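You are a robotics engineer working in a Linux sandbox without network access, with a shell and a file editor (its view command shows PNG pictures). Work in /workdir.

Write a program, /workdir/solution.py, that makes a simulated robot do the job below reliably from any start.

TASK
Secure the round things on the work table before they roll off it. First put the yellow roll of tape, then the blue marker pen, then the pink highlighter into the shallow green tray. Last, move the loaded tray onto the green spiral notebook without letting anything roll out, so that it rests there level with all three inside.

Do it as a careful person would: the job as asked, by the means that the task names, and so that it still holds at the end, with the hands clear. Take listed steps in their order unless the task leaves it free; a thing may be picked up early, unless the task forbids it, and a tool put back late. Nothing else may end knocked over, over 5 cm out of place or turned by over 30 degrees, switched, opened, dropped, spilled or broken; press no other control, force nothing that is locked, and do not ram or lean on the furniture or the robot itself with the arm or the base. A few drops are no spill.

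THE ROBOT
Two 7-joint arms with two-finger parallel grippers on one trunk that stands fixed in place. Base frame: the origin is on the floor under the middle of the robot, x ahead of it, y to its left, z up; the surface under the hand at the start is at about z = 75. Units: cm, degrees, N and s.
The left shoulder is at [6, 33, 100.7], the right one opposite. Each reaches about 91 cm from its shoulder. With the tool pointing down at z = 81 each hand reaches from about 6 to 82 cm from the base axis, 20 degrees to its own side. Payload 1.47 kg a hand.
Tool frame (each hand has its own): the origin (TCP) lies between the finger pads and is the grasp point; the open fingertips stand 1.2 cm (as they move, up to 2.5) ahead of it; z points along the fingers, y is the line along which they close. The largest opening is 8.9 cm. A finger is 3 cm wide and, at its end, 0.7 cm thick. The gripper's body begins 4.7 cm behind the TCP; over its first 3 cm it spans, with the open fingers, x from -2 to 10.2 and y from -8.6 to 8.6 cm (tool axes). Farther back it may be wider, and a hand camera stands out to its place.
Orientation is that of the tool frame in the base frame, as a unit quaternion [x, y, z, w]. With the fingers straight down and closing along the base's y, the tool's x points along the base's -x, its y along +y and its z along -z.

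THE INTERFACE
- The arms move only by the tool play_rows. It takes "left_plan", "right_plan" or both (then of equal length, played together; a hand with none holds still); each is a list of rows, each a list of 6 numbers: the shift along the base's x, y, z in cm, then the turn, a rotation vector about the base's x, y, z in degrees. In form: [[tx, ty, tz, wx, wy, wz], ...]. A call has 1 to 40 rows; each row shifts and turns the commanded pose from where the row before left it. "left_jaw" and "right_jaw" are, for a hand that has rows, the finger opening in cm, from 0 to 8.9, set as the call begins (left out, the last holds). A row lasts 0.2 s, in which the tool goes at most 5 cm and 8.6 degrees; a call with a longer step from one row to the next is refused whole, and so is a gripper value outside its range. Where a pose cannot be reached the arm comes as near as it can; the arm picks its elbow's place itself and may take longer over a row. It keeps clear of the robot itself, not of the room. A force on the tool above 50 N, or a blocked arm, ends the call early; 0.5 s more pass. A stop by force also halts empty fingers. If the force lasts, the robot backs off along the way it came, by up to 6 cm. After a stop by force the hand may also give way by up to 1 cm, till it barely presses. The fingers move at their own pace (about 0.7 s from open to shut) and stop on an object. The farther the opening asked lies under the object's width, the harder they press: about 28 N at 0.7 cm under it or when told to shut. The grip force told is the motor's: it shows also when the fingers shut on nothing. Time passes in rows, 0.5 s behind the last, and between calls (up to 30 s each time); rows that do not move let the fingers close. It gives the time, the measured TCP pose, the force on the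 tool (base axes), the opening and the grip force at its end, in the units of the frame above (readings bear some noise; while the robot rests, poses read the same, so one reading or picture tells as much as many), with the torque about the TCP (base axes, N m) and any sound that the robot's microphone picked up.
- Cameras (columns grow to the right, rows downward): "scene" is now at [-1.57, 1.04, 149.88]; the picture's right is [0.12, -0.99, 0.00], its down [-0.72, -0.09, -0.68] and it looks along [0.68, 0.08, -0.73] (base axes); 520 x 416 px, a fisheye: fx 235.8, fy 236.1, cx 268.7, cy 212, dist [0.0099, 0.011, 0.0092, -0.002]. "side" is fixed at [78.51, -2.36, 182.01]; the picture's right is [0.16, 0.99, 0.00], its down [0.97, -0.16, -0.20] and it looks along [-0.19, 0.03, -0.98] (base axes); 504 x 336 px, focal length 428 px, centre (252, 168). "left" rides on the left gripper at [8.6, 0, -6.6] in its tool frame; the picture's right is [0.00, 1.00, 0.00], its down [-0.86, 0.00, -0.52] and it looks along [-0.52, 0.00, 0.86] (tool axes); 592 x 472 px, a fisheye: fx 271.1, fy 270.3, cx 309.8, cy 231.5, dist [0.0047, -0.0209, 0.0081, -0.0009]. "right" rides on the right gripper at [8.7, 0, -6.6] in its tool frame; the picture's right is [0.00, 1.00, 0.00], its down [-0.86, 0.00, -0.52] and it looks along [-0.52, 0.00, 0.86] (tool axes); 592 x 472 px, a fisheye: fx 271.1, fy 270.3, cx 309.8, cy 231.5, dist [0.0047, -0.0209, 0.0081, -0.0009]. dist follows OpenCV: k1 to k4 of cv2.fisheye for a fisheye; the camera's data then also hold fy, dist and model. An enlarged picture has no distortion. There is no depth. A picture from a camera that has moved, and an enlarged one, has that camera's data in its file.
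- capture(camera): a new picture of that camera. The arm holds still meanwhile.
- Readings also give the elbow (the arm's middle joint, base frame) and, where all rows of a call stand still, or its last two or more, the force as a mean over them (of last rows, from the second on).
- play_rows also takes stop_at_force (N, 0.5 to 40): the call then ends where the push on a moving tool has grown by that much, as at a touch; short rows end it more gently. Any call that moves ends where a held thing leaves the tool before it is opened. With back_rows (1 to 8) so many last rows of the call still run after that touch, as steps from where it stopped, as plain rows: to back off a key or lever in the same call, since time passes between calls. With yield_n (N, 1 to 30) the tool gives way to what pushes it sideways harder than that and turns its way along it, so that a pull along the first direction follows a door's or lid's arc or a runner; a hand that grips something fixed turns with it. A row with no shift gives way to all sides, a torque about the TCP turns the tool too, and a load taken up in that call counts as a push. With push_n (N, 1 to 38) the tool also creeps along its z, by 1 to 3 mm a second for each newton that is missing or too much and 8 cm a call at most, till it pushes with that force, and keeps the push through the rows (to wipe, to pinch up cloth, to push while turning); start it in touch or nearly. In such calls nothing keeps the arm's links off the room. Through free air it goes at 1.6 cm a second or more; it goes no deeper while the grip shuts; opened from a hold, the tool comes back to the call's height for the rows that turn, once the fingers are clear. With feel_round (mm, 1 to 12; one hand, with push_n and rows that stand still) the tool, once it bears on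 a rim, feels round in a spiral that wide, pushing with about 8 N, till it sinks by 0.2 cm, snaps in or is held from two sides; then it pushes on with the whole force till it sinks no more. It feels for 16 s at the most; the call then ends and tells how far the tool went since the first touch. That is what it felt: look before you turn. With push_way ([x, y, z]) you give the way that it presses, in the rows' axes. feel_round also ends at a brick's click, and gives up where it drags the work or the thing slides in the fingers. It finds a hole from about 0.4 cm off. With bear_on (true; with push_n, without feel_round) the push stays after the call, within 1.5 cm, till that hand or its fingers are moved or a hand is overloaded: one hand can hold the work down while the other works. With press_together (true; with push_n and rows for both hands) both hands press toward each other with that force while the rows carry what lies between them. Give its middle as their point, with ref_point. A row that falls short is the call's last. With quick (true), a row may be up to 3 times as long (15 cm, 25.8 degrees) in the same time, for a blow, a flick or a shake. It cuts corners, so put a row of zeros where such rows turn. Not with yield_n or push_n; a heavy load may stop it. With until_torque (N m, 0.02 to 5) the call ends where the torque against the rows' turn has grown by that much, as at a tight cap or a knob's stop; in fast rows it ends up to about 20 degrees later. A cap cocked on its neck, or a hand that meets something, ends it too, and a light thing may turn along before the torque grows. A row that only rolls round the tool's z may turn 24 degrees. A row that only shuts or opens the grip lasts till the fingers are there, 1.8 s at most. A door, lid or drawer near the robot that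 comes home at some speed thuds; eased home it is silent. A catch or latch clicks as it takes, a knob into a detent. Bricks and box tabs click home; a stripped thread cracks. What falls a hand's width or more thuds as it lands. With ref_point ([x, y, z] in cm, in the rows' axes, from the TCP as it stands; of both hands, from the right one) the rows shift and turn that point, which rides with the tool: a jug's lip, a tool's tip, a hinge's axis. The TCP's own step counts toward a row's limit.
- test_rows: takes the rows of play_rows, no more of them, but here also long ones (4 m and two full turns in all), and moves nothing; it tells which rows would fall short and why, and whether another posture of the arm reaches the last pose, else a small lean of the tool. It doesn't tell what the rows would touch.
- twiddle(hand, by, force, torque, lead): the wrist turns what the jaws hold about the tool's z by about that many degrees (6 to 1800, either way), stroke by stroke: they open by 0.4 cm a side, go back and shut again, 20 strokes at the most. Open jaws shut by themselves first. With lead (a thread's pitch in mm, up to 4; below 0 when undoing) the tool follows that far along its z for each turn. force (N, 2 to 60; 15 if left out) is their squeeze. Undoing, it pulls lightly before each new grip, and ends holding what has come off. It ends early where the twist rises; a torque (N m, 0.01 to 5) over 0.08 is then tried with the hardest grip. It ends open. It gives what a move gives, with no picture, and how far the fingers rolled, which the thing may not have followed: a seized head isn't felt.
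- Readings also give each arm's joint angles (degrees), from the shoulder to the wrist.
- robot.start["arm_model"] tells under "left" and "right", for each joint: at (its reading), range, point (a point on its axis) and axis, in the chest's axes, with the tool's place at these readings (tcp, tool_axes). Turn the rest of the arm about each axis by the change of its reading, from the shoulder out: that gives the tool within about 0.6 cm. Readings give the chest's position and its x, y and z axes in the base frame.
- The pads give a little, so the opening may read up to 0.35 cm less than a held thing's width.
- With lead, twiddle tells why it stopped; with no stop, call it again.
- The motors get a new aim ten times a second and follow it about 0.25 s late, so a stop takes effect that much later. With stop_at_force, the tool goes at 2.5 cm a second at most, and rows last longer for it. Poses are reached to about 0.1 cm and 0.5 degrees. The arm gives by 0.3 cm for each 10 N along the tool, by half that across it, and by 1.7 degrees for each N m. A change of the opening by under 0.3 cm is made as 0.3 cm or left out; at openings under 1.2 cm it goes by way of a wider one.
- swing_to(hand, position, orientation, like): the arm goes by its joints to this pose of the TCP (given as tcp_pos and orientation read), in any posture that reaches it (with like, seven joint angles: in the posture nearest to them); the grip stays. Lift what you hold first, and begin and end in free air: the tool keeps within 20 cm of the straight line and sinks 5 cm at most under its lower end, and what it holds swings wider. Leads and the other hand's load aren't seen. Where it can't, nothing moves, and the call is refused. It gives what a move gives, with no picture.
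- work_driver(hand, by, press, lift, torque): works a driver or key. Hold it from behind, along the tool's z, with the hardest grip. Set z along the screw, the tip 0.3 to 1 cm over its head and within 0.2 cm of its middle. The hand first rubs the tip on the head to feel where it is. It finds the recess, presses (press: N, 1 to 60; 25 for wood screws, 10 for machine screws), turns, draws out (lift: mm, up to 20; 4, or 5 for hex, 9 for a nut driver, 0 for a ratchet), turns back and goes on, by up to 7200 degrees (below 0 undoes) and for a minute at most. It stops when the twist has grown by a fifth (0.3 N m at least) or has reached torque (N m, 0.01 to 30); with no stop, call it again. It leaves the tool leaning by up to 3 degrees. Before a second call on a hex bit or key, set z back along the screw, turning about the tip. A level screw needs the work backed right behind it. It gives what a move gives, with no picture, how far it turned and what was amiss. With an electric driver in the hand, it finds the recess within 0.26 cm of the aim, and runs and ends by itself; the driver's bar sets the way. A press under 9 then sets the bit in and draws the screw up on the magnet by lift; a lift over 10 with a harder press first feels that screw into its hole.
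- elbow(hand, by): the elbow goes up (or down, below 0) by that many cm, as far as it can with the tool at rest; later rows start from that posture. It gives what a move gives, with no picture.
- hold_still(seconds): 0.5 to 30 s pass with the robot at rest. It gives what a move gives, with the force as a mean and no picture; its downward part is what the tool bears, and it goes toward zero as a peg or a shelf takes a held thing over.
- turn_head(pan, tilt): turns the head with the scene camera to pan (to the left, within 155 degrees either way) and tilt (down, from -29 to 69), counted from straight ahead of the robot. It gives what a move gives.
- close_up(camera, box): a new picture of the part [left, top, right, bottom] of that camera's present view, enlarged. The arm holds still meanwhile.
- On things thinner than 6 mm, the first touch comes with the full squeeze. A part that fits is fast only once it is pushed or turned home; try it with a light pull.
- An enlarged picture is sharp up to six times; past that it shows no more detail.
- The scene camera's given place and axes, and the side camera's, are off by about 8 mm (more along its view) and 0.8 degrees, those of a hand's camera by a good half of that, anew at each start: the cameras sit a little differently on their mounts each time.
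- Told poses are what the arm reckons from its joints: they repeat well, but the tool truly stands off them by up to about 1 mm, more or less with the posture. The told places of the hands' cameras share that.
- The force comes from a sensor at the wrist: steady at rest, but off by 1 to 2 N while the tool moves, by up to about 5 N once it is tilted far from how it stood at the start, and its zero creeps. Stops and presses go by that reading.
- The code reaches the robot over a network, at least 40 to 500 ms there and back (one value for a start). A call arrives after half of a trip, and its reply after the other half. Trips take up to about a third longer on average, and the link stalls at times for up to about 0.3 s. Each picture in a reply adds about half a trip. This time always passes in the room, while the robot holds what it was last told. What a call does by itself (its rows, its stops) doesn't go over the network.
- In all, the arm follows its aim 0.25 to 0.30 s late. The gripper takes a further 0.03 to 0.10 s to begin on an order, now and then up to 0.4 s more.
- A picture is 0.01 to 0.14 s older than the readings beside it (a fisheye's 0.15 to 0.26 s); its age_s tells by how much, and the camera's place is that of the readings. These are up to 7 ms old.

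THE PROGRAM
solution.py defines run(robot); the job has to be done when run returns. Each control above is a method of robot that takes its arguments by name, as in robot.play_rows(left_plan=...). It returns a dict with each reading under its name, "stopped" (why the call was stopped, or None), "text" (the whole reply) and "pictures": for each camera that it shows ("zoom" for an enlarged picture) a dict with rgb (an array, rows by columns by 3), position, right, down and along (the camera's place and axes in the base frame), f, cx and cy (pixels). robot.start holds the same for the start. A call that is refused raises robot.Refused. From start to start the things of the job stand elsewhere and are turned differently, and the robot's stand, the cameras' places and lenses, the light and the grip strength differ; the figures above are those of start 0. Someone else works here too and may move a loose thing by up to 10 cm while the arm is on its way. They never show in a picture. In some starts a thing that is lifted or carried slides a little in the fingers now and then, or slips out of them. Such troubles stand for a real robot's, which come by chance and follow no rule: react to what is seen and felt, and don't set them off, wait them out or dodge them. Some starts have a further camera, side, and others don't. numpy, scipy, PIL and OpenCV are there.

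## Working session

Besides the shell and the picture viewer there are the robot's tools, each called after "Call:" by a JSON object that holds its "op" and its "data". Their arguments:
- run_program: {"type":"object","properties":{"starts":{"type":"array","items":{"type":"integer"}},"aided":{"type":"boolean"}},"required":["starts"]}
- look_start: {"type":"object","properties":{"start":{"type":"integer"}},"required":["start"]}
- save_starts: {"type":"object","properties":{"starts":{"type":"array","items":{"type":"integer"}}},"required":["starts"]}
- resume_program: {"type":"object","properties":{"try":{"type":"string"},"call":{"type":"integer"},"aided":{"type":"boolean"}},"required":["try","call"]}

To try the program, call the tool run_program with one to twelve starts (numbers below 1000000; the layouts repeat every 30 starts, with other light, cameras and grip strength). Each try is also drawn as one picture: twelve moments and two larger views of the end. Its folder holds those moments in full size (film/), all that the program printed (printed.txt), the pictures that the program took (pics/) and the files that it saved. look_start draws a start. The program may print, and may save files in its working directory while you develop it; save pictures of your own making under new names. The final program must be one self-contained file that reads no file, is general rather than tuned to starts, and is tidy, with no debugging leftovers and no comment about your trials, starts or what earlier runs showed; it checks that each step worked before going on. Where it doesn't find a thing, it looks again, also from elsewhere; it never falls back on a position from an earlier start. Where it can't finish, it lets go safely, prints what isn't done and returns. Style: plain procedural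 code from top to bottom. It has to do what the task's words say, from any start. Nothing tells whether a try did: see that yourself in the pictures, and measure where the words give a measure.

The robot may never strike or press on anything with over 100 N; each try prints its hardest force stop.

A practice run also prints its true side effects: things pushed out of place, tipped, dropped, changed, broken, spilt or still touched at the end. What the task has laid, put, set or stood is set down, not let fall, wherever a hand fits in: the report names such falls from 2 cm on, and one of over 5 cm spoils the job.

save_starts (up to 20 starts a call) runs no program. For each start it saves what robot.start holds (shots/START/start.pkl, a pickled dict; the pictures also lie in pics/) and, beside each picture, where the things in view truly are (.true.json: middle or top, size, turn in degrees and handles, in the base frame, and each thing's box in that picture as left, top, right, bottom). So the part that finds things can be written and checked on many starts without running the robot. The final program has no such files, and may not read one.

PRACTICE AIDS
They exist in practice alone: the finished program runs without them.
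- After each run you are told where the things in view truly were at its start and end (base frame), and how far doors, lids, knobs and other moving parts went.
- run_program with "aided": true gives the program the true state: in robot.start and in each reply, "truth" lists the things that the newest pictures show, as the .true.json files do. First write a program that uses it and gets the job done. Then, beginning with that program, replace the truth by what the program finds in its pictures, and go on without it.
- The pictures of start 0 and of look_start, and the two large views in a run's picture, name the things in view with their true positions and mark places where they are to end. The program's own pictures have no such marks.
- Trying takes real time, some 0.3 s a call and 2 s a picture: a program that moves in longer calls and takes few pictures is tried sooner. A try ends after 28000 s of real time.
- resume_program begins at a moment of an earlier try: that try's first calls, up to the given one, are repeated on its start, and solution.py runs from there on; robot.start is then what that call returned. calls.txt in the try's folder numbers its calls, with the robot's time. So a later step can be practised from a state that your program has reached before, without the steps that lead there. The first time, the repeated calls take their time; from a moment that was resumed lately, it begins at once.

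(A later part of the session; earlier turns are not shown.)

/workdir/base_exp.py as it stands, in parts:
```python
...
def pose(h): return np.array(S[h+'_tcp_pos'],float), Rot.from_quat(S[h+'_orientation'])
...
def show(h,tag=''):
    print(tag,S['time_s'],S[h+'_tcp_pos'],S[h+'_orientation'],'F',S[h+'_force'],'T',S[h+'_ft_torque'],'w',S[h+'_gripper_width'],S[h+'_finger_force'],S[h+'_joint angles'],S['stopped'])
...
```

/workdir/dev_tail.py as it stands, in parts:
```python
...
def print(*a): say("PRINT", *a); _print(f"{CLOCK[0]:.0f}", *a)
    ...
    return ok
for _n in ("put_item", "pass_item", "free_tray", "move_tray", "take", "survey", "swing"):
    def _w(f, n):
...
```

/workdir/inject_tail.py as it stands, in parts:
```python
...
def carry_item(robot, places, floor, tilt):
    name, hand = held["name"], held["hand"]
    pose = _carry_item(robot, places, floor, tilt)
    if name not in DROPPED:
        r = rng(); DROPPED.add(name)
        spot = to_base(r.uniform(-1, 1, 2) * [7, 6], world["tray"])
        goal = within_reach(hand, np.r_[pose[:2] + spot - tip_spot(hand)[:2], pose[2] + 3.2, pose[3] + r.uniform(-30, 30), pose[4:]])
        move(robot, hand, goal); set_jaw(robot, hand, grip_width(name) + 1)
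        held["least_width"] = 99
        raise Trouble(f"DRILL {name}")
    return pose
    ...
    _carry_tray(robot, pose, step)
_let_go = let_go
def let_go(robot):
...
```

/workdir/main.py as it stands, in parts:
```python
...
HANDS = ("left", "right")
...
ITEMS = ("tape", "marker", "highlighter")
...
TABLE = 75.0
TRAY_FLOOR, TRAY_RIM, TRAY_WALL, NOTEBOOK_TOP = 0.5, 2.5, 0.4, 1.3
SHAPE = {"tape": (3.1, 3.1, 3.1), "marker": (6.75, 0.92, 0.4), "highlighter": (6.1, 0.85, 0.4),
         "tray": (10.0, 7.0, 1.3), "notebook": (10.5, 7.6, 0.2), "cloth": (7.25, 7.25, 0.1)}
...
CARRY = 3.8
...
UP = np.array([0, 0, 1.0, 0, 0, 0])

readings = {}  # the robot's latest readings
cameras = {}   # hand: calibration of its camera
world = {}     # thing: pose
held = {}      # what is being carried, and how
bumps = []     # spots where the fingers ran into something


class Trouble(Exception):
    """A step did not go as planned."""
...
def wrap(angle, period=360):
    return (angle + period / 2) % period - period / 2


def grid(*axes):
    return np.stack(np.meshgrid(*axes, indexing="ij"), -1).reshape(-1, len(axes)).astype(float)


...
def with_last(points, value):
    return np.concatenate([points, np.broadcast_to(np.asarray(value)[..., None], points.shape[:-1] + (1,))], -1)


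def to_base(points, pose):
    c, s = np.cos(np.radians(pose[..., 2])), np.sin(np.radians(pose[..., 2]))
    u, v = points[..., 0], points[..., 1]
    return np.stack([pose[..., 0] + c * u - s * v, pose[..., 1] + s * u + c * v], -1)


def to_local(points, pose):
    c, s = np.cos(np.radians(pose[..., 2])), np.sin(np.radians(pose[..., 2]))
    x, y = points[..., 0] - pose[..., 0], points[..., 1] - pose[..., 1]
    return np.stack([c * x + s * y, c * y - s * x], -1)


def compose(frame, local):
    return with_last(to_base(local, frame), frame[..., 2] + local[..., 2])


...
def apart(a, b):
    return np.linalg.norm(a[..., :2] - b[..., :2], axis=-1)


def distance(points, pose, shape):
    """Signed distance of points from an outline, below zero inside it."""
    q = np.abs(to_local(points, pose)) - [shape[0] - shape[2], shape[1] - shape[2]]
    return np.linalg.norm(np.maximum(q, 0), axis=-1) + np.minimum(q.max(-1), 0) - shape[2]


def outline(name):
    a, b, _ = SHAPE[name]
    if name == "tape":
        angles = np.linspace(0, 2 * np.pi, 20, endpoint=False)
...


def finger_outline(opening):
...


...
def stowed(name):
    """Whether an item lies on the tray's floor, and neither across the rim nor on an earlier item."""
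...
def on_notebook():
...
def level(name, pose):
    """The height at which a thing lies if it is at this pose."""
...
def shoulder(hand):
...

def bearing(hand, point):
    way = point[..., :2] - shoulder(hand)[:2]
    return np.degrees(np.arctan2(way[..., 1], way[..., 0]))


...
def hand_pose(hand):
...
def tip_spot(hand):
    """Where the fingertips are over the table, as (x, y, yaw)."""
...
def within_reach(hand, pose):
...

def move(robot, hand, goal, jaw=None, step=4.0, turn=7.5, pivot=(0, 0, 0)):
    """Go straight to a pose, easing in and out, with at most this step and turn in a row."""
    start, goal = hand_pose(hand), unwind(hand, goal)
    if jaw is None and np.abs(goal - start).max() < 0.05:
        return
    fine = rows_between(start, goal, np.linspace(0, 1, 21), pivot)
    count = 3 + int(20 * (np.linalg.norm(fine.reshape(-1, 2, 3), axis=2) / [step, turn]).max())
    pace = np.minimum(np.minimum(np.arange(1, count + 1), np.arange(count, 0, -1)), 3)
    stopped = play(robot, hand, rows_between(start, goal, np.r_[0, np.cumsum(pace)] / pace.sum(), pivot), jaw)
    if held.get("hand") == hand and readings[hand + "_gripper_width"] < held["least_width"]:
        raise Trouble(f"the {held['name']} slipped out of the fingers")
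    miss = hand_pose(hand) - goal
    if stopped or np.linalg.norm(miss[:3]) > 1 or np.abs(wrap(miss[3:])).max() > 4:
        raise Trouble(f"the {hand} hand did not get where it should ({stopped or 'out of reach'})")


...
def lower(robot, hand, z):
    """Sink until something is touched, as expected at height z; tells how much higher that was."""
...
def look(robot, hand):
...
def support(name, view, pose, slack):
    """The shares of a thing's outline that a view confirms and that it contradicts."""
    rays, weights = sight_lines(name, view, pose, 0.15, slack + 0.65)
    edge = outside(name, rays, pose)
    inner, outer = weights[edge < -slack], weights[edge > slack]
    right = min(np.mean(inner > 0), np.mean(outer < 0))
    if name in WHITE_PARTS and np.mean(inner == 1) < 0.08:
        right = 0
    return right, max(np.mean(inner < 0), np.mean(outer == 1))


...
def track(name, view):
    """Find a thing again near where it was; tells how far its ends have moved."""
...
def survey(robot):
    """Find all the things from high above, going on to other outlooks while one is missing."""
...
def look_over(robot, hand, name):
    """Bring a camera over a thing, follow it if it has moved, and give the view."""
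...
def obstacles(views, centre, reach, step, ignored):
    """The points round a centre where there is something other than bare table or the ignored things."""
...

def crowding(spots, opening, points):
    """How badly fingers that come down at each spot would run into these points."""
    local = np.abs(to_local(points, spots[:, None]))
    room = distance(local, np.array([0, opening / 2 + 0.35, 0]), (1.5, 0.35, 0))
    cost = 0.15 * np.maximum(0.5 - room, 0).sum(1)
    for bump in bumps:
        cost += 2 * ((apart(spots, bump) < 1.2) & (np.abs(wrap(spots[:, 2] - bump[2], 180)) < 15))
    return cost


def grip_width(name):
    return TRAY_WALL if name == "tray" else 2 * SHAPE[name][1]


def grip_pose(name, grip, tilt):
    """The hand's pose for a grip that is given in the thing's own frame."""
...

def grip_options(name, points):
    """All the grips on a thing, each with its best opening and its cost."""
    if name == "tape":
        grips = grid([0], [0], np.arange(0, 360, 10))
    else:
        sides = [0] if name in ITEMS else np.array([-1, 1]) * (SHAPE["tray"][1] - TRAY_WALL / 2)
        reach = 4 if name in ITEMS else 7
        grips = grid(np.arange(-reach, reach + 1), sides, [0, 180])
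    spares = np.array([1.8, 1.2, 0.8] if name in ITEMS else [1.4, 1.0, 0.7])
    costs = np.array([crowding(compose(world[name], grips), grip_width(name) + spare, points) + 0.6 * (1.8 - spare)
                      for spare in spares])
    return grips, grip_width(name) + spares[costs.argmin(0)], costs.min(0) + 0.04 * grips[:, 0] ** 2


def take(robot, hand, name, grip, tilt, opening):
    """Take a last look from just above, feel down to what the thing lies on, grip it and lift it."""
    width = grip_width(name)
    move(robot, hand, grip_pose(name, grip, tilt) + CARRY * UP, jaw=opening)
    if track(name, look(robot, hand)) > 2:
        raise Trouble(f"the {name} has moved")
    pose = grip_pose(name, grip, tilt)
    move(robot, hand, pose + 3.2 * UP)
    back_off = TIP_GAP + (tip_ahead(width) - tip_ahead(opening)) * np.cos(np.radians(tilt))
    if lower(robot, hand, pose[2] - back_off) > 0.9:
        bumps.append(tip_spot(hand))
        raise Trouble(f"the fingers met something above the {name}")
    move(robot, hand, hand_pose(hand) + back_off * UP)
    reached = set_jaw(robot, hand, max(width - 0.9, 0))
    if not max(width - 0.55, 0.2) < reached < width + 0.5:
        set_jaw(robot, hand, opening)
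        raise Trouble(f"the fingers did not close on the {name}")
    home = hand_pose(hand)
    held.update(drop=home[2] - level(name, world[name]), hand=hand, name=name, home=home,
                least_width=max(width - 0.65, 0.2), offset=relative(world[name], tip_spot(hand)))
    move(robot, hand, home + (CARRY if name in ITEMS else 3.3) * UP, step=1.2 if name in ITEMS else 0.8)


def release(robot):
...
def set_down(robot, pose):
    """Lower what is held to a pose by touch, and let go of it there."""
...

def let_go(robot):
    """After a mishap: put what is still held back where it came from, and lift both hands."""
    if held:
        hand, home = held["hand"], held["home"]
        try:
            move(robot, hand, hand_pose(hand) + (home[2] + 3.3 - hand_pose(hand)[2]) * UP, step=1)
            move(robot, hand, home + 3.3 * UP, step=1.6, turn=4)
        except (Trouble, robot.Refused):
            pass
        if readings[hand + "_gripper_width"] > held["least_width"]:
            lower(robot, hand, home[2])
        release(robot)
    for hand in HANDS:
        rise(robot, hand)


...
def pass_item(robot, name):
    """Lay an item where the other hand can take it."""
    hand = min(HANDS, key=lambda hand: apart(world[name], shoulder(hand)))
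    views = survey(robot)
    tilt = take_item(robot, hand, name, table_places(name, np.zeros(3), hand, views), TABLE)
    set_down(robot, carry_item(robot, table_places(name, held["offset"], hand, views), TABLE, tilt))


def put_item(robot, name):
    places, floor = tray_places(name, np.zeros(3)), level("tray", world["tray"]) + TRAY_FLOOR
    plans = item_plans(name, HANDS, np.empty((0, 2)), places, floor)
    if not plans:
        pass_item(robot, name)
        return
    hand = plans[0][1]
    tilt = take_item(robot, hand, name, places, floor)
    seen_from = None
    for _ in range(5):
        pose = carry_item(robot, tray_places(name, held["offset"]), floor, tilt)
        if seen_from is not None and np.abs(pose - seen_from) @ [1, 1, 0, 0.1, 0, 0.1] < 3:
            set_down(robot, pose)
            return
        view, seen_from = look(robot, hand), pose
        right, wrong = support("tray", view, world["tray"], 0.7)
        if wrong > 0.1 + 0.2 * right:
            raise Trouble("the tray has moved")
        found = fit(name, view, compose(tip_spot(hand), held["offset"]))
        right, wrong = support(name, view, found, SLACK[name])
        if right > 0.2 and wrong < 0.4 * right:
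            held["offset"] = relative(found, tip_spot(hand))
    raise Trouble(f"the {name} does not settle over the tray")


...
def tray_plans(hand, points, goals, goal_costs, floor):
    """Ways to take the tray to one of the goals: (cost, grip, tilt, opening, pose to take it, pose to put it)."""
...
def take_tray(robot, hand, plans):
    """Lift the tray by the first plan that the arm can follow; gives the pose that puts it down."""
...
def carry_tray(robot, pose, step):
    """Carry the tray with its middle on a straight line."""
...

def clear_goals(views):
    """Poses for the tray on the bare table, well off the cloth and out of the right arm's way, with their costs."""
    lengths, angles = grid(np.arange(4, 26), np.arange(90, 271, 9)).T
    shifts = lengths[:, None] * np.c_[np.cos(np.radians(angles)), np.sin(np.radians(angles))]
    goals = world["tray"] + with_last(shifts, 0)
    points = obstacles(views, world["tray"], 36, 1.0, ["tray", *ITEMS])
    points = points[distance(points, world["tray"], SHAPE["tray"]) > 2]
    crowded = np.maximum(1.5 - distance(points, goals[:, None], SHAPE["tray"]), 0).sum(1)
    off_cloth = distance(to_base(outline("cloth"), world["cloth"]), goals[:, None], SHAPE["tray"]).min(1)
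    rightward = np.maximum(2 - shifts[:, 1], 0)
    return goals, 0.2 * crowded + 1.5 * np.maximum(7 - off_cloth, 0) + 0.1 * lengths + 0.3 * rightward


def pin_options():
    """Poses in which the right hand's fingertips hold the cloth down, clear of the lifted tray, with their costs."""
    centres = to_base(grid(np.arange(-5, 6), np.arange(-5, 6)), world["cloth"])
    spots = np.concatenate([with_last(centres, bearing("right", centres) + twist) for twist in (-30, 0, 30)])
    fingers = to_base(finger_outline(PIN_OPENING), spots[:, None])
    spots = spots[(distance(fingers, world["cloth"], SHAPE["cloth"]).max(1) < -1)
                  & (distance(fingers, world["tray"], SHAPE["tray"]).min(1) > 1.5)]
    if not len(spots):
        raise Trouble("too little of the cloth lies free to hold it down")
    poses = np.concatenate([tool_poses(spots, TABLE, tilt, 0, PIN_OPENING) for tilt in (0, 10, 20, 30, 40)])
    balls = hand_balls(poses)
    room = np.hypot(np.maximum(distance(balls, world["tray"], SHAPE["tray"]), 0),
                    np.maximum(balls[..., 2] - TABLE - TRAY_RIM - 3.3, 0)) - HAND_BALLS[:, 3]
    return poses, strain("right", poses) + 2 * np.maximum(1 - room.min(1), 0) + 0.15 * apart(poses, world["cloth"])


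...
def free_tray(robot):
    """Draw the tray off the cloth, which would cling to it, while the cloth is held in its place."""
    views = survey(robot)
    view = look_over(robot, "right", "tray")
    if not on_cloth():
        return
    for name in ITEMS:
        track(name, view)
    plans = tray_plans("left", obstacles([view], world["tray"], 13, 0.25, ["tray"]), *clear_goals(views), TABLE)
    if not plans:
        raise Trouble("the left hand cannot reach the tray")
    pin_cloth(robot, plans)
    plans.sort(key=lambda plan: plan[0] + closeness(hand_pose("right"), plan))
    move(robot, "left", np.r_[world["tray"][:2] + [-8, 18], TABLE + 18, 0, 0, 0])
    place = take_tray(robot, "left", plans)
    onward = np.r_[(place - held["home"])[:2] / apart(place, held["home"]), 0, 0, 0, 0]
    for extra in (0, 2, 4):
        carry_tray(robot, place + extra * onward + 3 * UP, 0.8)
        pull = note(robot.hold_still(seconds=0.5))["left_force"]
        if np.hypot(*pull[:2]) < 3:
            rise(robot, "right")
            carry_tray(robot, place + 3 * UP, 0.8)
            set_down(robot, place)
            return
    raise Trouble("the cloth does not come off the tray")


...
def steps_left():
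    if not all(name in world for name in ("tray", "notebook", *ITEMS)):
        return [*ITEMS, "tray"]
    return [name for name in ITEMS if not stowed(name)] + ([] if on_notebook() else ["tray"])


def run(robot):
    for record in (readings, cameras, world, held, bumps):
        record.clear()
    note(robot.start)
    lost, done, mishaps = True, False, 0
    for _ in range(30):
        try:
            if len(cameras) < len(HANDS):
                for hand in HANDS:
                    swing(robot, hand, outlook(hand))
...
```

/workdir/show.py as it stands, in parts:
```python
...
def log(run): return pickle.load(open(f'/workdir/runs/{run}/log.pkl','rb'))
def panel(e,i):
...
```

Call:
{"op": "run_program", "data": {"starts": [33,4,10,13], "aided": true}}

```text
start 33: the program ran to its end; ended at 276 s after 134 calls; force stops 0; side effects: highlighter was let fall 3 cm into its place; picture: runs/016_start33/film.png
truly, at the start (base frame, cm): insulating tape middle [39.8, 17.8, 75.9], turned -39.0 degrees; small tray top [52.5, 0.0, 75.4], turned 156.0 degrees; marker pen middle [51.4, 40.2, 75.9], turned 122.0 degrees; highlighter middle [40.7, -22.4, 75.8], turned -103.0 degrees; small tray middle [52.5, 0.0, 76.2], turned 156.0 degrees; notebook middle [65.5, -37.6, 75.6], turned 59.0 degrees; screen cloth middle [71.7, -8.8, 75.1], its own corners [[77.2, 0.7, 75.1], [63.2, -3.3, 75.1], [66.5, -17.4, 75.1], [80.4, -13.5, 75.1]], 100% lying open; gadget drawer middle [53.7, -10.5, 62.3], slid to 0.0 (shut 0.0, open 32.8); blue phone middle [70.0, 15.0, 75.4], turned 4.0 degrees; table phone plug middle [72.5, 28.5, 75.3], turned -87.0 degrees
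truly, at the end (base frame, cm): insulating tape middle [65.9, -38.1, 77.6], turned -38.0 degrees; small tray top [65.5, -37.2, 76.7], turned 149.0 degrees; marker pen middle [65.9, -42.1, 77.7], turned 161.0 degrees; highlighter middle [70.0, -33.3, 77.5], turned -33.0 degrees; small tray middle [65.5, -37.2, 77.5], turned 149.0 degrees; notebook middle [65.5, -37.6, 75.6], turned 59.0 degrees; power bank middle [71.8, 50.3, 76.5], turned -100.0 degrees; white charger middle [73.0, 37.8, 76.3], turned -95.0 degrees; table wide usb plug middle [77.5, 37.4, 76.4], turned -95.0 degrees; table phone plug middle [72.5, 28.5, 75.3], turned -87.0 degrees
truly, parts that move: gadget drawer slides from 0 (shut) to 328 (open) mm: 0 at the start, 0 to 0 on the way, 0 at the end; lamp head turns from -20 (shut) to 50 (open) degrees: -0.4 at the start, -0.4 to -0.4 on the way, -0.4 at the end; blue phone power key slides from 0 (shut) to 1 (open) mm: -0 at the start, -0 to -0 on the way, -0 at the end; stationery drawer slides from 0 (shut) to 328 (open) mm: 0 at the start, 0 to 0 on the way, 0 at the end; power bank button slides from 0 (shut) to 1 (open) mm: -0 at the start, -0 to -0 on the way, -0 at the end; lamp button slides from 0 (shut) to 2 (open) mm: -0 at the start, -0 to -0 on the way, -0 at the end
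56 Looking again: DRILL tape.
109 Looking again: DRILL marker.
163 Looking again: DRILL highlighter.
214 Looking again: DRILL tray.
276 Done: the tray rests on the notebook with the tape, the marker and the highlighter in it.
{'far': (0.55, 'notebook', 22), 'near': (0.39, 'notebook', 23)} {'left': array([ 0.21,  0.  , -0.18]), 'right': array([-0.15,  0.18,  0.27])}

start 4: the program ran to its end; ended at 311 s after 157 calls; force stops 0; side effects: none; picture: runs/016_start4/film.png
truly, at the start (base frame, cm): insulating tape middle [59.4, 19.2, 75.9], turned -116.0 degrees; small tray top [59.5, 3.1, 75.4], turned 17.0 degrees; marker pen middle [57.7, 30.7, 75.9], turned 161.0 degrees; highlighter middle [65.7, -13.4, 75.8], turned -1.0 degrees; small tray middle [59.5, 3.1, 76.2], turned 17.0 degrees; notebook middle [55.8, -31.9, 75.6], turned 51.0 degrees; blue phone middle [80.0, 20.0, 75.4], turned 4.0 degrees; table phone plug middle [82.5, 33.5, 75.3], turned -87.0 degrees
truly, at the end (base frame, cm): insulating tape middle [52.1, -26.5, 77.6], turned 138.0 degrees; small tray top [56.0, -31.6, 76.7], turned -38.0 degrees; marker pen middle [53.0, -34.7, 77.7], turned 154.0 degrees; highlighter middle [55.3, -31.6, 77.5], turned -17.0 degrees; small tray middle [56.0, -31.6, 77.5], turned -38.0 degrees; notebook middle [55.8, -31.9, 75.6], turned 51.0 degrees
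truly, parts that move: gadget drawer slides from 0 (shut) to 328 (open) mm: 0 at the start, 0 to 0 on the way, 0 at the end; blue phone power key slides from 0 (shut) to 1 (open) mm: -0 at the start, -0 to -0 on the way, -0 at the end; stationery drawer slides from 0 (shut) to 328 (open) mm: 0 at the start, 0 to 0 on the way, 0 at the end; lamp button slides from 0 (shut) to 2 (open) mm: -0 at the start, -0 to -0 on the way, -0 at the end; lamp head turns from -20 (shut) to 50 (open) degrees: -0.4 at the start, -0.4 to -0.4 on the way, -0.4 at the end; power bank button slides from 0 (shut) to 1 (open) mm: -0 at the start, -0 to -0 on the way, -0 at the end
52 Looking again: DRILL tape.
101 Looking again: DRILL marker.
188 Looking again: DRILL highlighter.
239 Looking again: the tray slipped out of the fingers.
310 Done: the tray rests on the notebook with the tape, the marker and the highlighter in it.
{'far': (0.82, 'highlighter', 20), 'near': (0.58, 'marker', 14)} {'left': array([-0.57, -0.09,  0.84]), 'right': array([-0.51, -0.18, -0.21])}

start 10: the program ran to its end; ended at 432 s after 196 calls; force stops 0; side effects: none; picture: runs/016_start10/film.png
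truly, at the start (base frame, cm): insulating tape middle [39.5, 28.1, 75.9], turned 113.0 degrees; small tray top [42.3, 7.4, 75.4], turned 177.0 degrees; marker pen middle [45.5, 19.5, 75.9], turned -11.0 degrees; highlighter middle [44.4, -24.4, 75.8], turned 161.0 degrees; small tray middle [42.3, 7.4, 76.2], turned 177.0 degrees; notebook middle [73.8, -45.3, 75.6], turned -172.0 degrees; screen cloth middle [66.7, -13.8, 75.1], its own corners [[72.2, -4.3, 75.1], [58.2, -8.3, 75.1], [61.5, -22.4, 75.1], [75.4, -18.5, 75.1]], 100% lying open; blue phone middle [65.0, 10.0, 75.4], turned 4.0 degrees; gadget drawer middle [48.7, -15.5, 62.3], slid to 0.0 (shut 0.0, open 32.8); table phone plug middle [67.5, 23.5, 75.3], turned -87.0 degrees; white charger middle [68.0, 32.8, 76.3], turned -95.0 degrees; lamp head middle [85.5, -11.6, 100.7], turned to -0.4 degrees (shut -20.0, open 50.0); table wide usb plug middle [72.5, 32.4, 76.4], turned -95.0 degrees; empty cable box middle [77.8, -0.2, 76.3], turned -176.0 degrees
truly, at the end (base frame, cm): insulating tape middle [73.1, -51.1, 77.6], turned -157.0 degrees; small tray top [73.6, -45.7, 76.7], turned -81.0 degrees; marker pen middle [72.6, -43.6, 77.7], turned 126.0 degrees; highlighter middle [77.4, -44.7, 77.5], turned -69.0 degrees; small tray middle [73.6, -45.7, 77.5], turned -81.0 degrees; notebook middle [73.8, -45.3, 75.6], turned -172.0 degrees; power bank middle [66.8, 45.3, 76.5], turned -100.0 degrees; white charger middle [68.0, 32.8, 76.3], turned -95.0 degrees; sponge middle [64.0, 66.0, 76.6]; table wide usb plug middle [72.5, 32.4, 76.4], turned -95.0 degrees; fan rotor middle [87.0, 50.0, 90.0], turned to 0.0 degrees (shut 0.0, open 360.0); table phone plug middle [67.5, 23.5, 75.3],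 turned -87.0 degrees
truly, parts that move: gadget drawer slides from 0 (shut) to 328 (open) mm: 0 at the start, 0 to 0 on the way, 0 at the end; lamp head turns from -20 (shut) to 50 (open) degrees: -0.4 at the start, -0.4 to -0.4 on the way, -0.4 at the end; table socket switch turns from -5 (shut) to 5 (open) degrees: 5 at the start, 5 to 5 on the way, 5 at the end; blue phone power key slides from 0 (shut) to 1 (open) mm: -0 at the start, -0 to -0 on the way, -0 at the end; power bank button slides from 0 (shut) to 1 (open) mm: -0 at the start, -0 to -0 on the way, -0 at the end; stationery drawer slides from 0 (shut) to 328 (open) mm: 0 at the start, 0 to 0 on the way, 0 at the end; lamp button slides from 0 (shut) to 2 (open) mm: -0 at the start, -0 to -0 on the way, -0 at the end; fan rotor turns from 0 (shut) to 360 (open) degrees: 0 at the start, 0 to 0 on the way, 0 at the end
35 Looking again: the tape has moved.
82 Looking again: DRILL tape.
127 Looking again: DRILL marker.
178 Looking again: DRILL highlighter.
238 Looking again: DRILL tray.
302 Looking again: the tray is not where it was.
319 Looking again: the tray is not where it was.
338 Looking again: the tray is not where it was.
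356 Looking again: the tray is not where it was.
374 Looking again: the tray is not where it was.
392 Looking again: the tray is not where it was.
411 Looking again: the tray is not where it was.
429 Looking again: the tray is not where it was.
432 Not done: the last check of the result
{'far': (1.0, 'tape', 1), 'near': (0.59, 'notebook', 28)} {'left': array([ 0.12, -0.09,  0.15]), 'right': array([ 0.21, -0.06,  0.18])}

start 13: the program ran to its end; ended at 465 s after 215 calls; force stops 0; side effects: none; picture: runs/016_start13/film.png
truly, at the start (base frame, cm): insulating tape middle [57.3, 33.4, 75.9], turned 119.0 degrees; small tray top [53.7, -2.1, 75.4], turned -124.0 degrees; marker pen middle [65.0, 25.7, 75.9], turned -88.0 degrees; highlighter middle [53.0, -27.5, 75.8], turned 132.0 degrees; small tray middle [53.7, -2.1, 76.2], turned -124.0 degrees; notebook middle [71.3, -37.6, 75.6], turned -15.0 degrees; blue phone middle [75.0, 15.0, 75.4], turned 4.0 degrees; table phone plug middle [77.5, 28.5, 75.3], turned -87.0 degrees; white charger middle [78.0, 37.8, 76.3], turned -95.0 degrees
truly, at the end (base frame, cm): insulating tape middle [59.4, -0.4, 77.4], turned 79.0 degrees; small tray top [53.7, -2.1, 75.4], turned -124.0 degrees; marker pen middle [47.5, -4.9, 77.6], turned -139.0 degrees; highlighter middle [53.0, -27.5, 75.8], turned 132.0 degrees; small tray middle [53.7, -2.1, 76.2], turned -124.0 degrees; notebook middle [71.3, -37.6, 75.6], turned -15.0 degrees; power bank middle [76.8, 50.3, 76.5], turned -100.0 degrees; white charger middle [78.0, 37.8, 76.3], turned -95.0 degrees
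truly, parts that move: lamp head turns from -20 (shut) to 50 (open) degrees: -0.4 at the start, -0.4 to -0.4 on the way, -0.4 at the end; gadget drawer slides from 0 (shut) to 328 (open) mm: 0 at the start, 0 to 0 on the way, 0 at the end; blue phone power key slides from 0 (shut) to 1 (open) mm: -0 at the start, -0 to -0 on the way, -0 at the end; stationery drawer slides from 0 (shut) to 328 (open) mm: 0 at the start, 0 to 0 on the way, 0 at the end; power bank button slides from 0 (shut) to 1 (open) mm: -0 at the start, -0 to -0 on the way, -0 at the end
40 Looking again: the tape has moved.
90 Looking again: the tape slipped out of the fingers.
144 Looking again: DRILL tape.
201 Looking again: DRILL marker.
234 Looking again: the marker has moved.
262 Looking again: the marker has moved.
291 Looking again: the marker has moved.
319 Looking again: the marker has moved.
347 Looking again: the marker has moved.
375 Looking again: the marker has moved.
403 Looking again: the marker has moved.
430 Looking again: the marker has moved.
458 Looking again: the marker has moved.
465 Not done: the marker into the tray, the highlighter into the tray, the tray onto the notebook
{'far': (0.58, 'tape', 51), 'near': (3.52, 'marker', 29)} {'left': array([ 0.24, -0.18, -0.63]), 'right': array([ 0.12,  0.  , -0.54])}
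```

```bash
cd /workdir && grep -n -B4 "PRINT Looking again: the tray is not" runs/016_start10/detail.txt | head -5 | cut -c1-130;  grep -B8 "PRINT Looking again: the marker has" runs/016_start13/detail.txt | head -9 | cut -c1-130; python3 - <<'EOF'
import show, cv2, numpy as np, main as m, re
a=[l for l in open('runs/016_start10/detail.txt') if ' view ' in l and l.startswith('302')][0].split()[2]
b=[l for l in open('runs/016_start13/detail.txt') if ' view ' in l and l.startswith('234')][0].split()[2]
L=show.log('016_start13')
ims=[show.panel(show.log('016_start10')[int(a)],a),show.panel(L[int(b)-1],int(b)-1),show.panel(L[int(b)],b)]
print(L[int(b)]['truth']['marker'], L[int(b)]['truth']['tape'])
cv2.imwrite('v/show.png',cv2.resize(np.vstack(ims),None,fx=.75,fy=.75,interpolation=cv2.INTER_AREA)[...,::-1])
EOF
```

```text
128-285   locate notebook True [ 73.39 -44.61  99.16] err [-0.41  0.69  1.16]
129-289   lower right -0.07 [ 66.86 -46.93  79.47 -80.99   0.1    0.24] 0.41
130-302 view 32 look_over tray right
131-302   locate tray False [ 73.55 -45.89  98.99] err 
132:302 PRINT Looking again: the tray is not where it was.
226   locate tape True [ 59.43  -0.46 -53.21] err [ 0.03 -0.06  0.  ]
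226   locate marker True [ 46.65  -5.64 219.9 ] err [-0.85 -0.74 -1.1 ]
226 PUT_ITEM marker
231 view 23 look_over marker right
231   locate marker True [ 47.19  -5.26 220.57] err [-0.31 -0.36 -0.43]
231 TAKE right marker [ -1.   0. 180.] 0 3.64
234 view 24 take marker right
234   locate marker True [ 44.89  -7.23 220.5 ] err [-2.61 -2.33 -0.5 ]
234 PRINT Looking again: the marker has moved.
{'name': 'marker pen', 'centre': [47.5, -4.9, 77.6], 'size': [13.5, 2.0, 1.8], 'yaw': -139.0, 'tilt': 12, 'foot_top_z': [75.3, 79.9]} {'name': 'insulating tape', 'centre': [59.4, -0.4, 77.4], 'size': [6.2, 6.2, 1.9], 'yaw': 79.0, 'tilt': 21, 'foot_top_z': [75.0, 79.8]}
```

View /workdir/v/show.png

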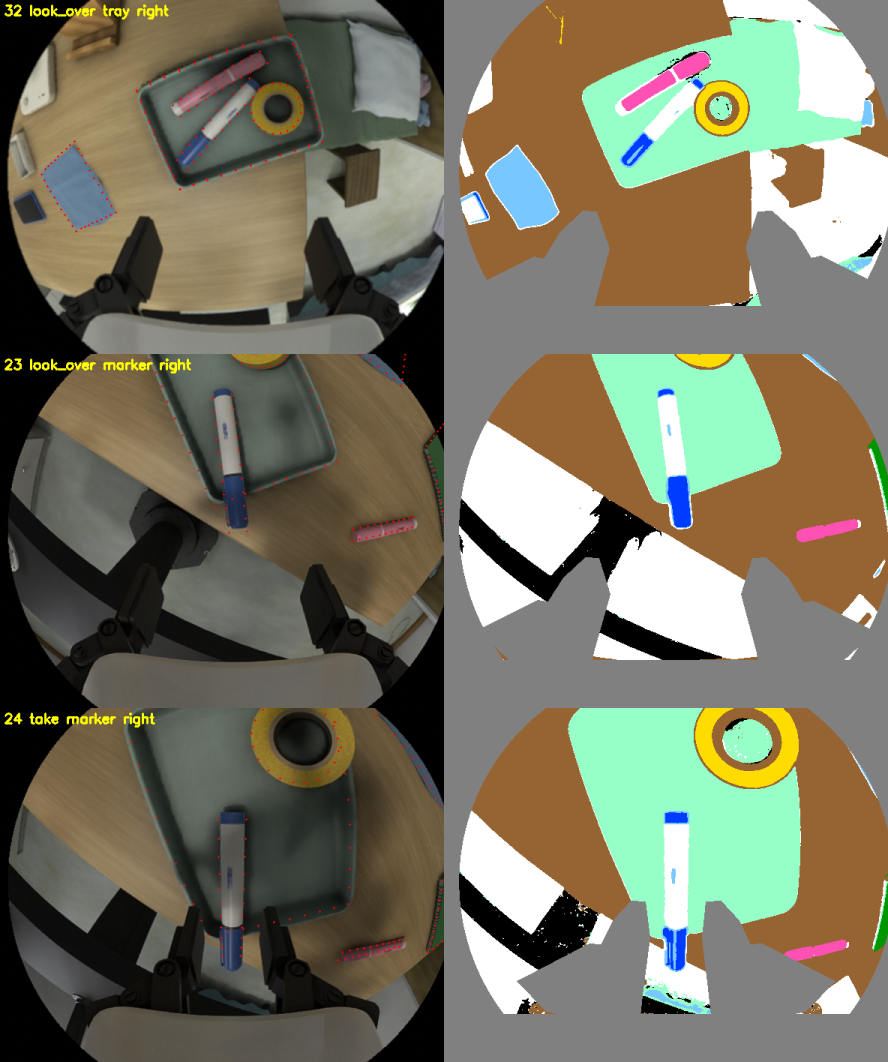

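```bash
cd /workdir && python3 - <<'EOF'
s=open('main.py').read()
def rep(a,b,n=1):
    global s
    assert s.count(a)==n,(s.count(a),a)
    s=s.replace(a,b)
rep('''    return right, max(np.mean(inner < 0), np.mean(outer == 1))
''','''    # The bed beside the table has the tray's colour, so that colour outside its outline proves nothing.
    return right, max(np.mean(inner < 0), 0 if name == "tray" else np.mean(outer == 1))
''')
rep('''bumps = []     # spots where the fingers ran into something
''','''bumps = []     # spots where the fingers ran into something
fallen = set()  # items that slipped out and are to be set down afresh
''')
rep('''readings = {}  # the robot's latest readings
cameras = {}   # hand: calibration of its camera
world = {}     # thing: pose
held = {}      # what is being carried, and how
bumps = []     # spots''','''readings = {}   # the robot's latest readings
cameras = {}    # hand: calibration of its camera
world = {}      # thing: pose
held = {}       # what is being carried, and how
bumps = []      # spots''')
rep('for record in (readings, cameras, world, held, bumps):','for record in (readings, cameras, world, held, bumps, fallen):')
a=s.index('def crowding('); b=s.index('def grip_width(')
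s=s[:a]+'''def crowding(name, spots, opening, points):
    """How badly fingers that come down at each spot would run into these points, or into the tray's wall."""
    local = np.abs(to_local(points, spots[:, None]))
    room = distance(local, np.array([0, opening / 2 + 0.35, 0]), (1.5, 0.35, 0))
    cost = 0.15 * np.maximum(0.5 - room, 0).sum(1)
    for bump in bumps:
        cost += 2 * ((apart(spots, bump) < 1.2) & (np.abs(wrap(spots[:, 2] - bump[2], 180)) < 15))
    if name in ITEMS:
        edge = distance(to_base(finger_outline(opening), spots[:, None]), world["tray"], SHAPE["tray"])
        cost[(edge.min(1) < 0.1) & (edge.max(1) > -TRAY_WALL - 0.1)] = np.inf
    return cost


'''+s[b:]
a=s.index('def grip_options('); b=s.index('    pose = grip_pose(name, grip, tilt)\n    move(robot, hand, pose + 3.2')
s=s[:a]+'''def grip_options(name, points=np.empty((0, 2))):
    """All the grips on a thing, each with its best opening and its cost among these obstacle points."""
    if name == "tape":
        along, yaw = grid([-1.2, 0, 1.2], np.arange(0, 360, 10)).T
        grips = np.c_[along * np.cos(np.radians(yaw)), along * np.sin(np.radians(yaw)), yaw]
    else:
        sides = [0] if name in ITEMS else np.array([-1, 1]) * (SHAPE["tray"][1] - TRAY_WALL / 2)
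        reach = 4 if name in ITEMS else 7
        grips = grid(np.arange(-reach, reach + 1), sides, [0, 180])
        along = grips[:, 0]
    spares = np.array([1.8, 1.2, 0.8] if name in ITEMS else [1.4, 1.0, 0.7])
    costs = np.array([crowding(name, compose(world[name], grips), grip_width(name) + spare, points)
                      + 0.6 * (1.8 - spare) for spare in spares])
    return grips, grip_width(name) + spares[costs.argmin(0)], costs.min(0) + 0.1 * np.abs(along) + 0.03 * along ** 2


def take(robot, hand, name, grip, tilt, opening):
    """Take a last look from just above, feel down to what the thing lies on, grip it and lift it."""
    width = grip_width(name)
    move(robot, hand, grip_pose(name, grip, tilt) + CARRY * UP, jaw=opening)
    may_lean = name in ITEMS and level(name, world[name]) > TABLE  # which would mislead so close a look
    if not may_lean and track(name, look(robot, hand)) > 2:
        raise Trouble(f"the {name} has moved")
'''+s[b:]
rep('''        if readings[hand + "_gripper_width"] > held["least_width"]:
            lower(robot, hand, home[2])
        release(robot)
''','''        if readings[hand + "_gripper_width"] > held["least_width"]:
            lower(robot, hand, home[2])
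        release(robot)
''')
rep('''def let_go(robot):
    """After a mishap: put what is still held back where it came from, and lift both hands."""
    if held:
        hand, home = held["hand"], held["home"]
        try:
            move(robot, hand, hand_pose(hand) + (home[2] + 3.3 - hand_pose(hand)[2]) * UP, step=1)
            move(robot, hand, home + 3.3 * UP, step=1.6, turn=4)
        except (Trouble, robot.Refused):
            pass
        if readings[hand + "_gripper_width"] > held["least_width"]:
            lower(robot, hand, home[2])
        release(robot)
''','''def let_go(robot):
    """After a mishap: put what is still held back where it came from, and lift both hands."""
    if held and not slipped():
        hand, home = held["hand"], held["home"]
        try:
            move(robot, hand, hand_pose(hand) + (home[2] + 3.3 - hand_pose(hand)[2]) * UP, step=1)
            move(robot, hand, home + 3.3 * UP, step=1.6, turn=4)
        except (Trouble, robot.Refused) as trouble:
            print(f"Setting down the {held['name']} on the spot: {trouble}.")
        if not slipped():
            lower(robot, hand, home[2])
    if held:
        fallen.add(held["name"])
        release(robot)
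''')
rep('''    if held.get("hand") == hand and readings[hand + "_gripper_width"] < held["least_width"]:
''','''    if slipped():
''')
rep('''def move(robot, hand, goal,''','''def slipped():
    return bool(held) and readings[held["hand"] + "_gripper_width"] < held["least_width"]


def move(robot, hand, goal,''')
rep('[name for name in ITEMS if not stowed(name)] + ([] if on_notebook() else ["tray"])','[name for name in ITEMS if name in fallen or not stowed(name)] + ([] if on_notebook() else ["tray"])')
rep('fallen = set()  # items that slipped out and are to be set down afresh','fallen = set()  # things that were not put down as planned')
rep('''def put_item(robot, name):
    places, floor''','''def put_item(robot, name):
    """Put an item into the tray, or first do what is needed for that."""
    fallen.discard(name)
    if not np.isfinite(grip_options(name)[2].min()):
        if not stowed(name):
            make_room(robot, name)
        return
    places, floor''')
a=s.index('def clear_goals('); b=s.index('def pin_options(')
s=s[:a]+'''def clear_goals(views, name, room):
    """Poses for the tray on the bare table that leave a thing this much room, with their costs."""
    lengths, angles = grid(np.arange(2, 26), np.arange(0, 360, 9)).T
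    shifts = lengths[:, None] * np.c_[np.cos(np.radians(angles)), np.sin(np.radians(angles))]
    goals = world["tray"] + with_last(shifts, 0)
    points = obstacles(views, world["tray"], 36, 1.0, ["tray"])
    points = points[distance(points, world["tray"], SHAPE["tray"]) > 2]
    crowded = np.maximum(1.5 - distance(points, goals[:, None], SHAPE["tray"]), 0).sum(1)
    clear = distance(to_base(outline(name), world[name]), goals[:, None], SHAPE["tray"]).min(1)
    return goals, 0.2 * crowded + 1.5 * np.maximum(room - clear, 0) + 0.1 * lengths


def make_room(robot, name):
    """Shift the tray a little, away from an item that lies too close to its wall to be gripped."""
    views, hand = survey(robot), nearest_hand("tray")
    points = obstacles([look_over(robot, hand, "tray")], world["tray"], 13, 0.25, ["tray"])
    place = take_tray(robot, hand, tray_plans(hand, points, *clear_goals(views, name, 2.5), TABLE))
    carry_tray(robot, place + 3 * UP, 0.8)
    set_down(robot, place)
    survey(robot)


'''+s[b:]
rep('''    plans = tray_plans("left", obstacles([view], world["tray"], 13, 0.25, ["tray"]), *clear_goals(views), TABLE)
''','''    goals, costs = clear_goals(views, "cloth", 7)
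    costs += 0.3 * np.maximum(world["tray"][1] + 2 - goals[:, 1], 0)  # keeps the left arm out from under the right
    plans = tray_plans("left", obstacles([view], world["tray"], 13, 0.25, ["tray"]), goals, costs, TABLE)
''')
rep('''    hand = min(HANDS, key=lambda hand: apart(world[name], shoulder(hand)))
    views = survey(robot)
''','''    views, hand = survey(robot), nearest_hand(name)
''')
rep('''def bearing(hand, point):''','''def nearest_hand(name):
    return min(HANDS, key=lambda hand: apart(world[name], shoulder(hand)))


def bearing(hand, point):''')
open('main.py','w').write(s)
t=open('inject_tail.py').read()
t=t[:t.index('_let_go = let_go')]
t=t.replace('''        spot = to_base(r.uniform(-1, 1, 2) * [7, 6], world["tray"])
        goal = within_reach(hand, np.r_[pose[:2] + spot - tip_spot(hand)[:2], pose[2] + 3.2, pose[3] + r.uniform(-30, 30), pose[4:]])
''','''        spot = to_base(r.uniform(-1, 1, 2) * [7, 6], world["tray"]); yaw = pose[3] + r.uniform(-30, 30); z = pose[2] + 3.2
        if name == "highlighter":
            spot = to_base(np.array([0, 8.2 * np.sign(to_local(held["home"], world["tray"])[1])]), world["tray"]); yaw = pose[3] + wrap(world["tray"][2] - pose[3], 180)
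        goal = within_reach(hand, np.r_[pose[:2] + spot - tip_spot(hand)[:2], z, yaw, pose[4:]])
''')
open('inject_tail.py','w').write(t)
t=open('dev_tail.py').read().replace('"put_item", "pass_item",','"put_item", "make_room", "pass_item",'); open('dev_tail.py','w').write(t)
EOF
awk 'length>120{print FILENAME": "FNR": "length}' main.py; cat main.py dev_tail.py inject_tail.py > solution.py; python3 off1.py | tail -4
```

```text
27 ta l c0.3 t0 r0 | ma l c0.2 t0 r0 | hi r c0.1 t0 r0 | tray c0.5 g[  0.   -6.8 180. ] t0 2.0s 
28 ta r c0.3 t0 r0 | ma l c0.7 t10 r0 | hi r c0.7 t10 r0 | tray c0.4 g[  0.    6.8 180. ] t0 2.2s cloth
29 ta l c0.3 t0 r0 | ma l c0.6 t0 r0 | hi l c0.4 t0 r0 | tray c1.7 g[  0.   -6.8 180. ] t30 2.1s 
204.2 MB
```

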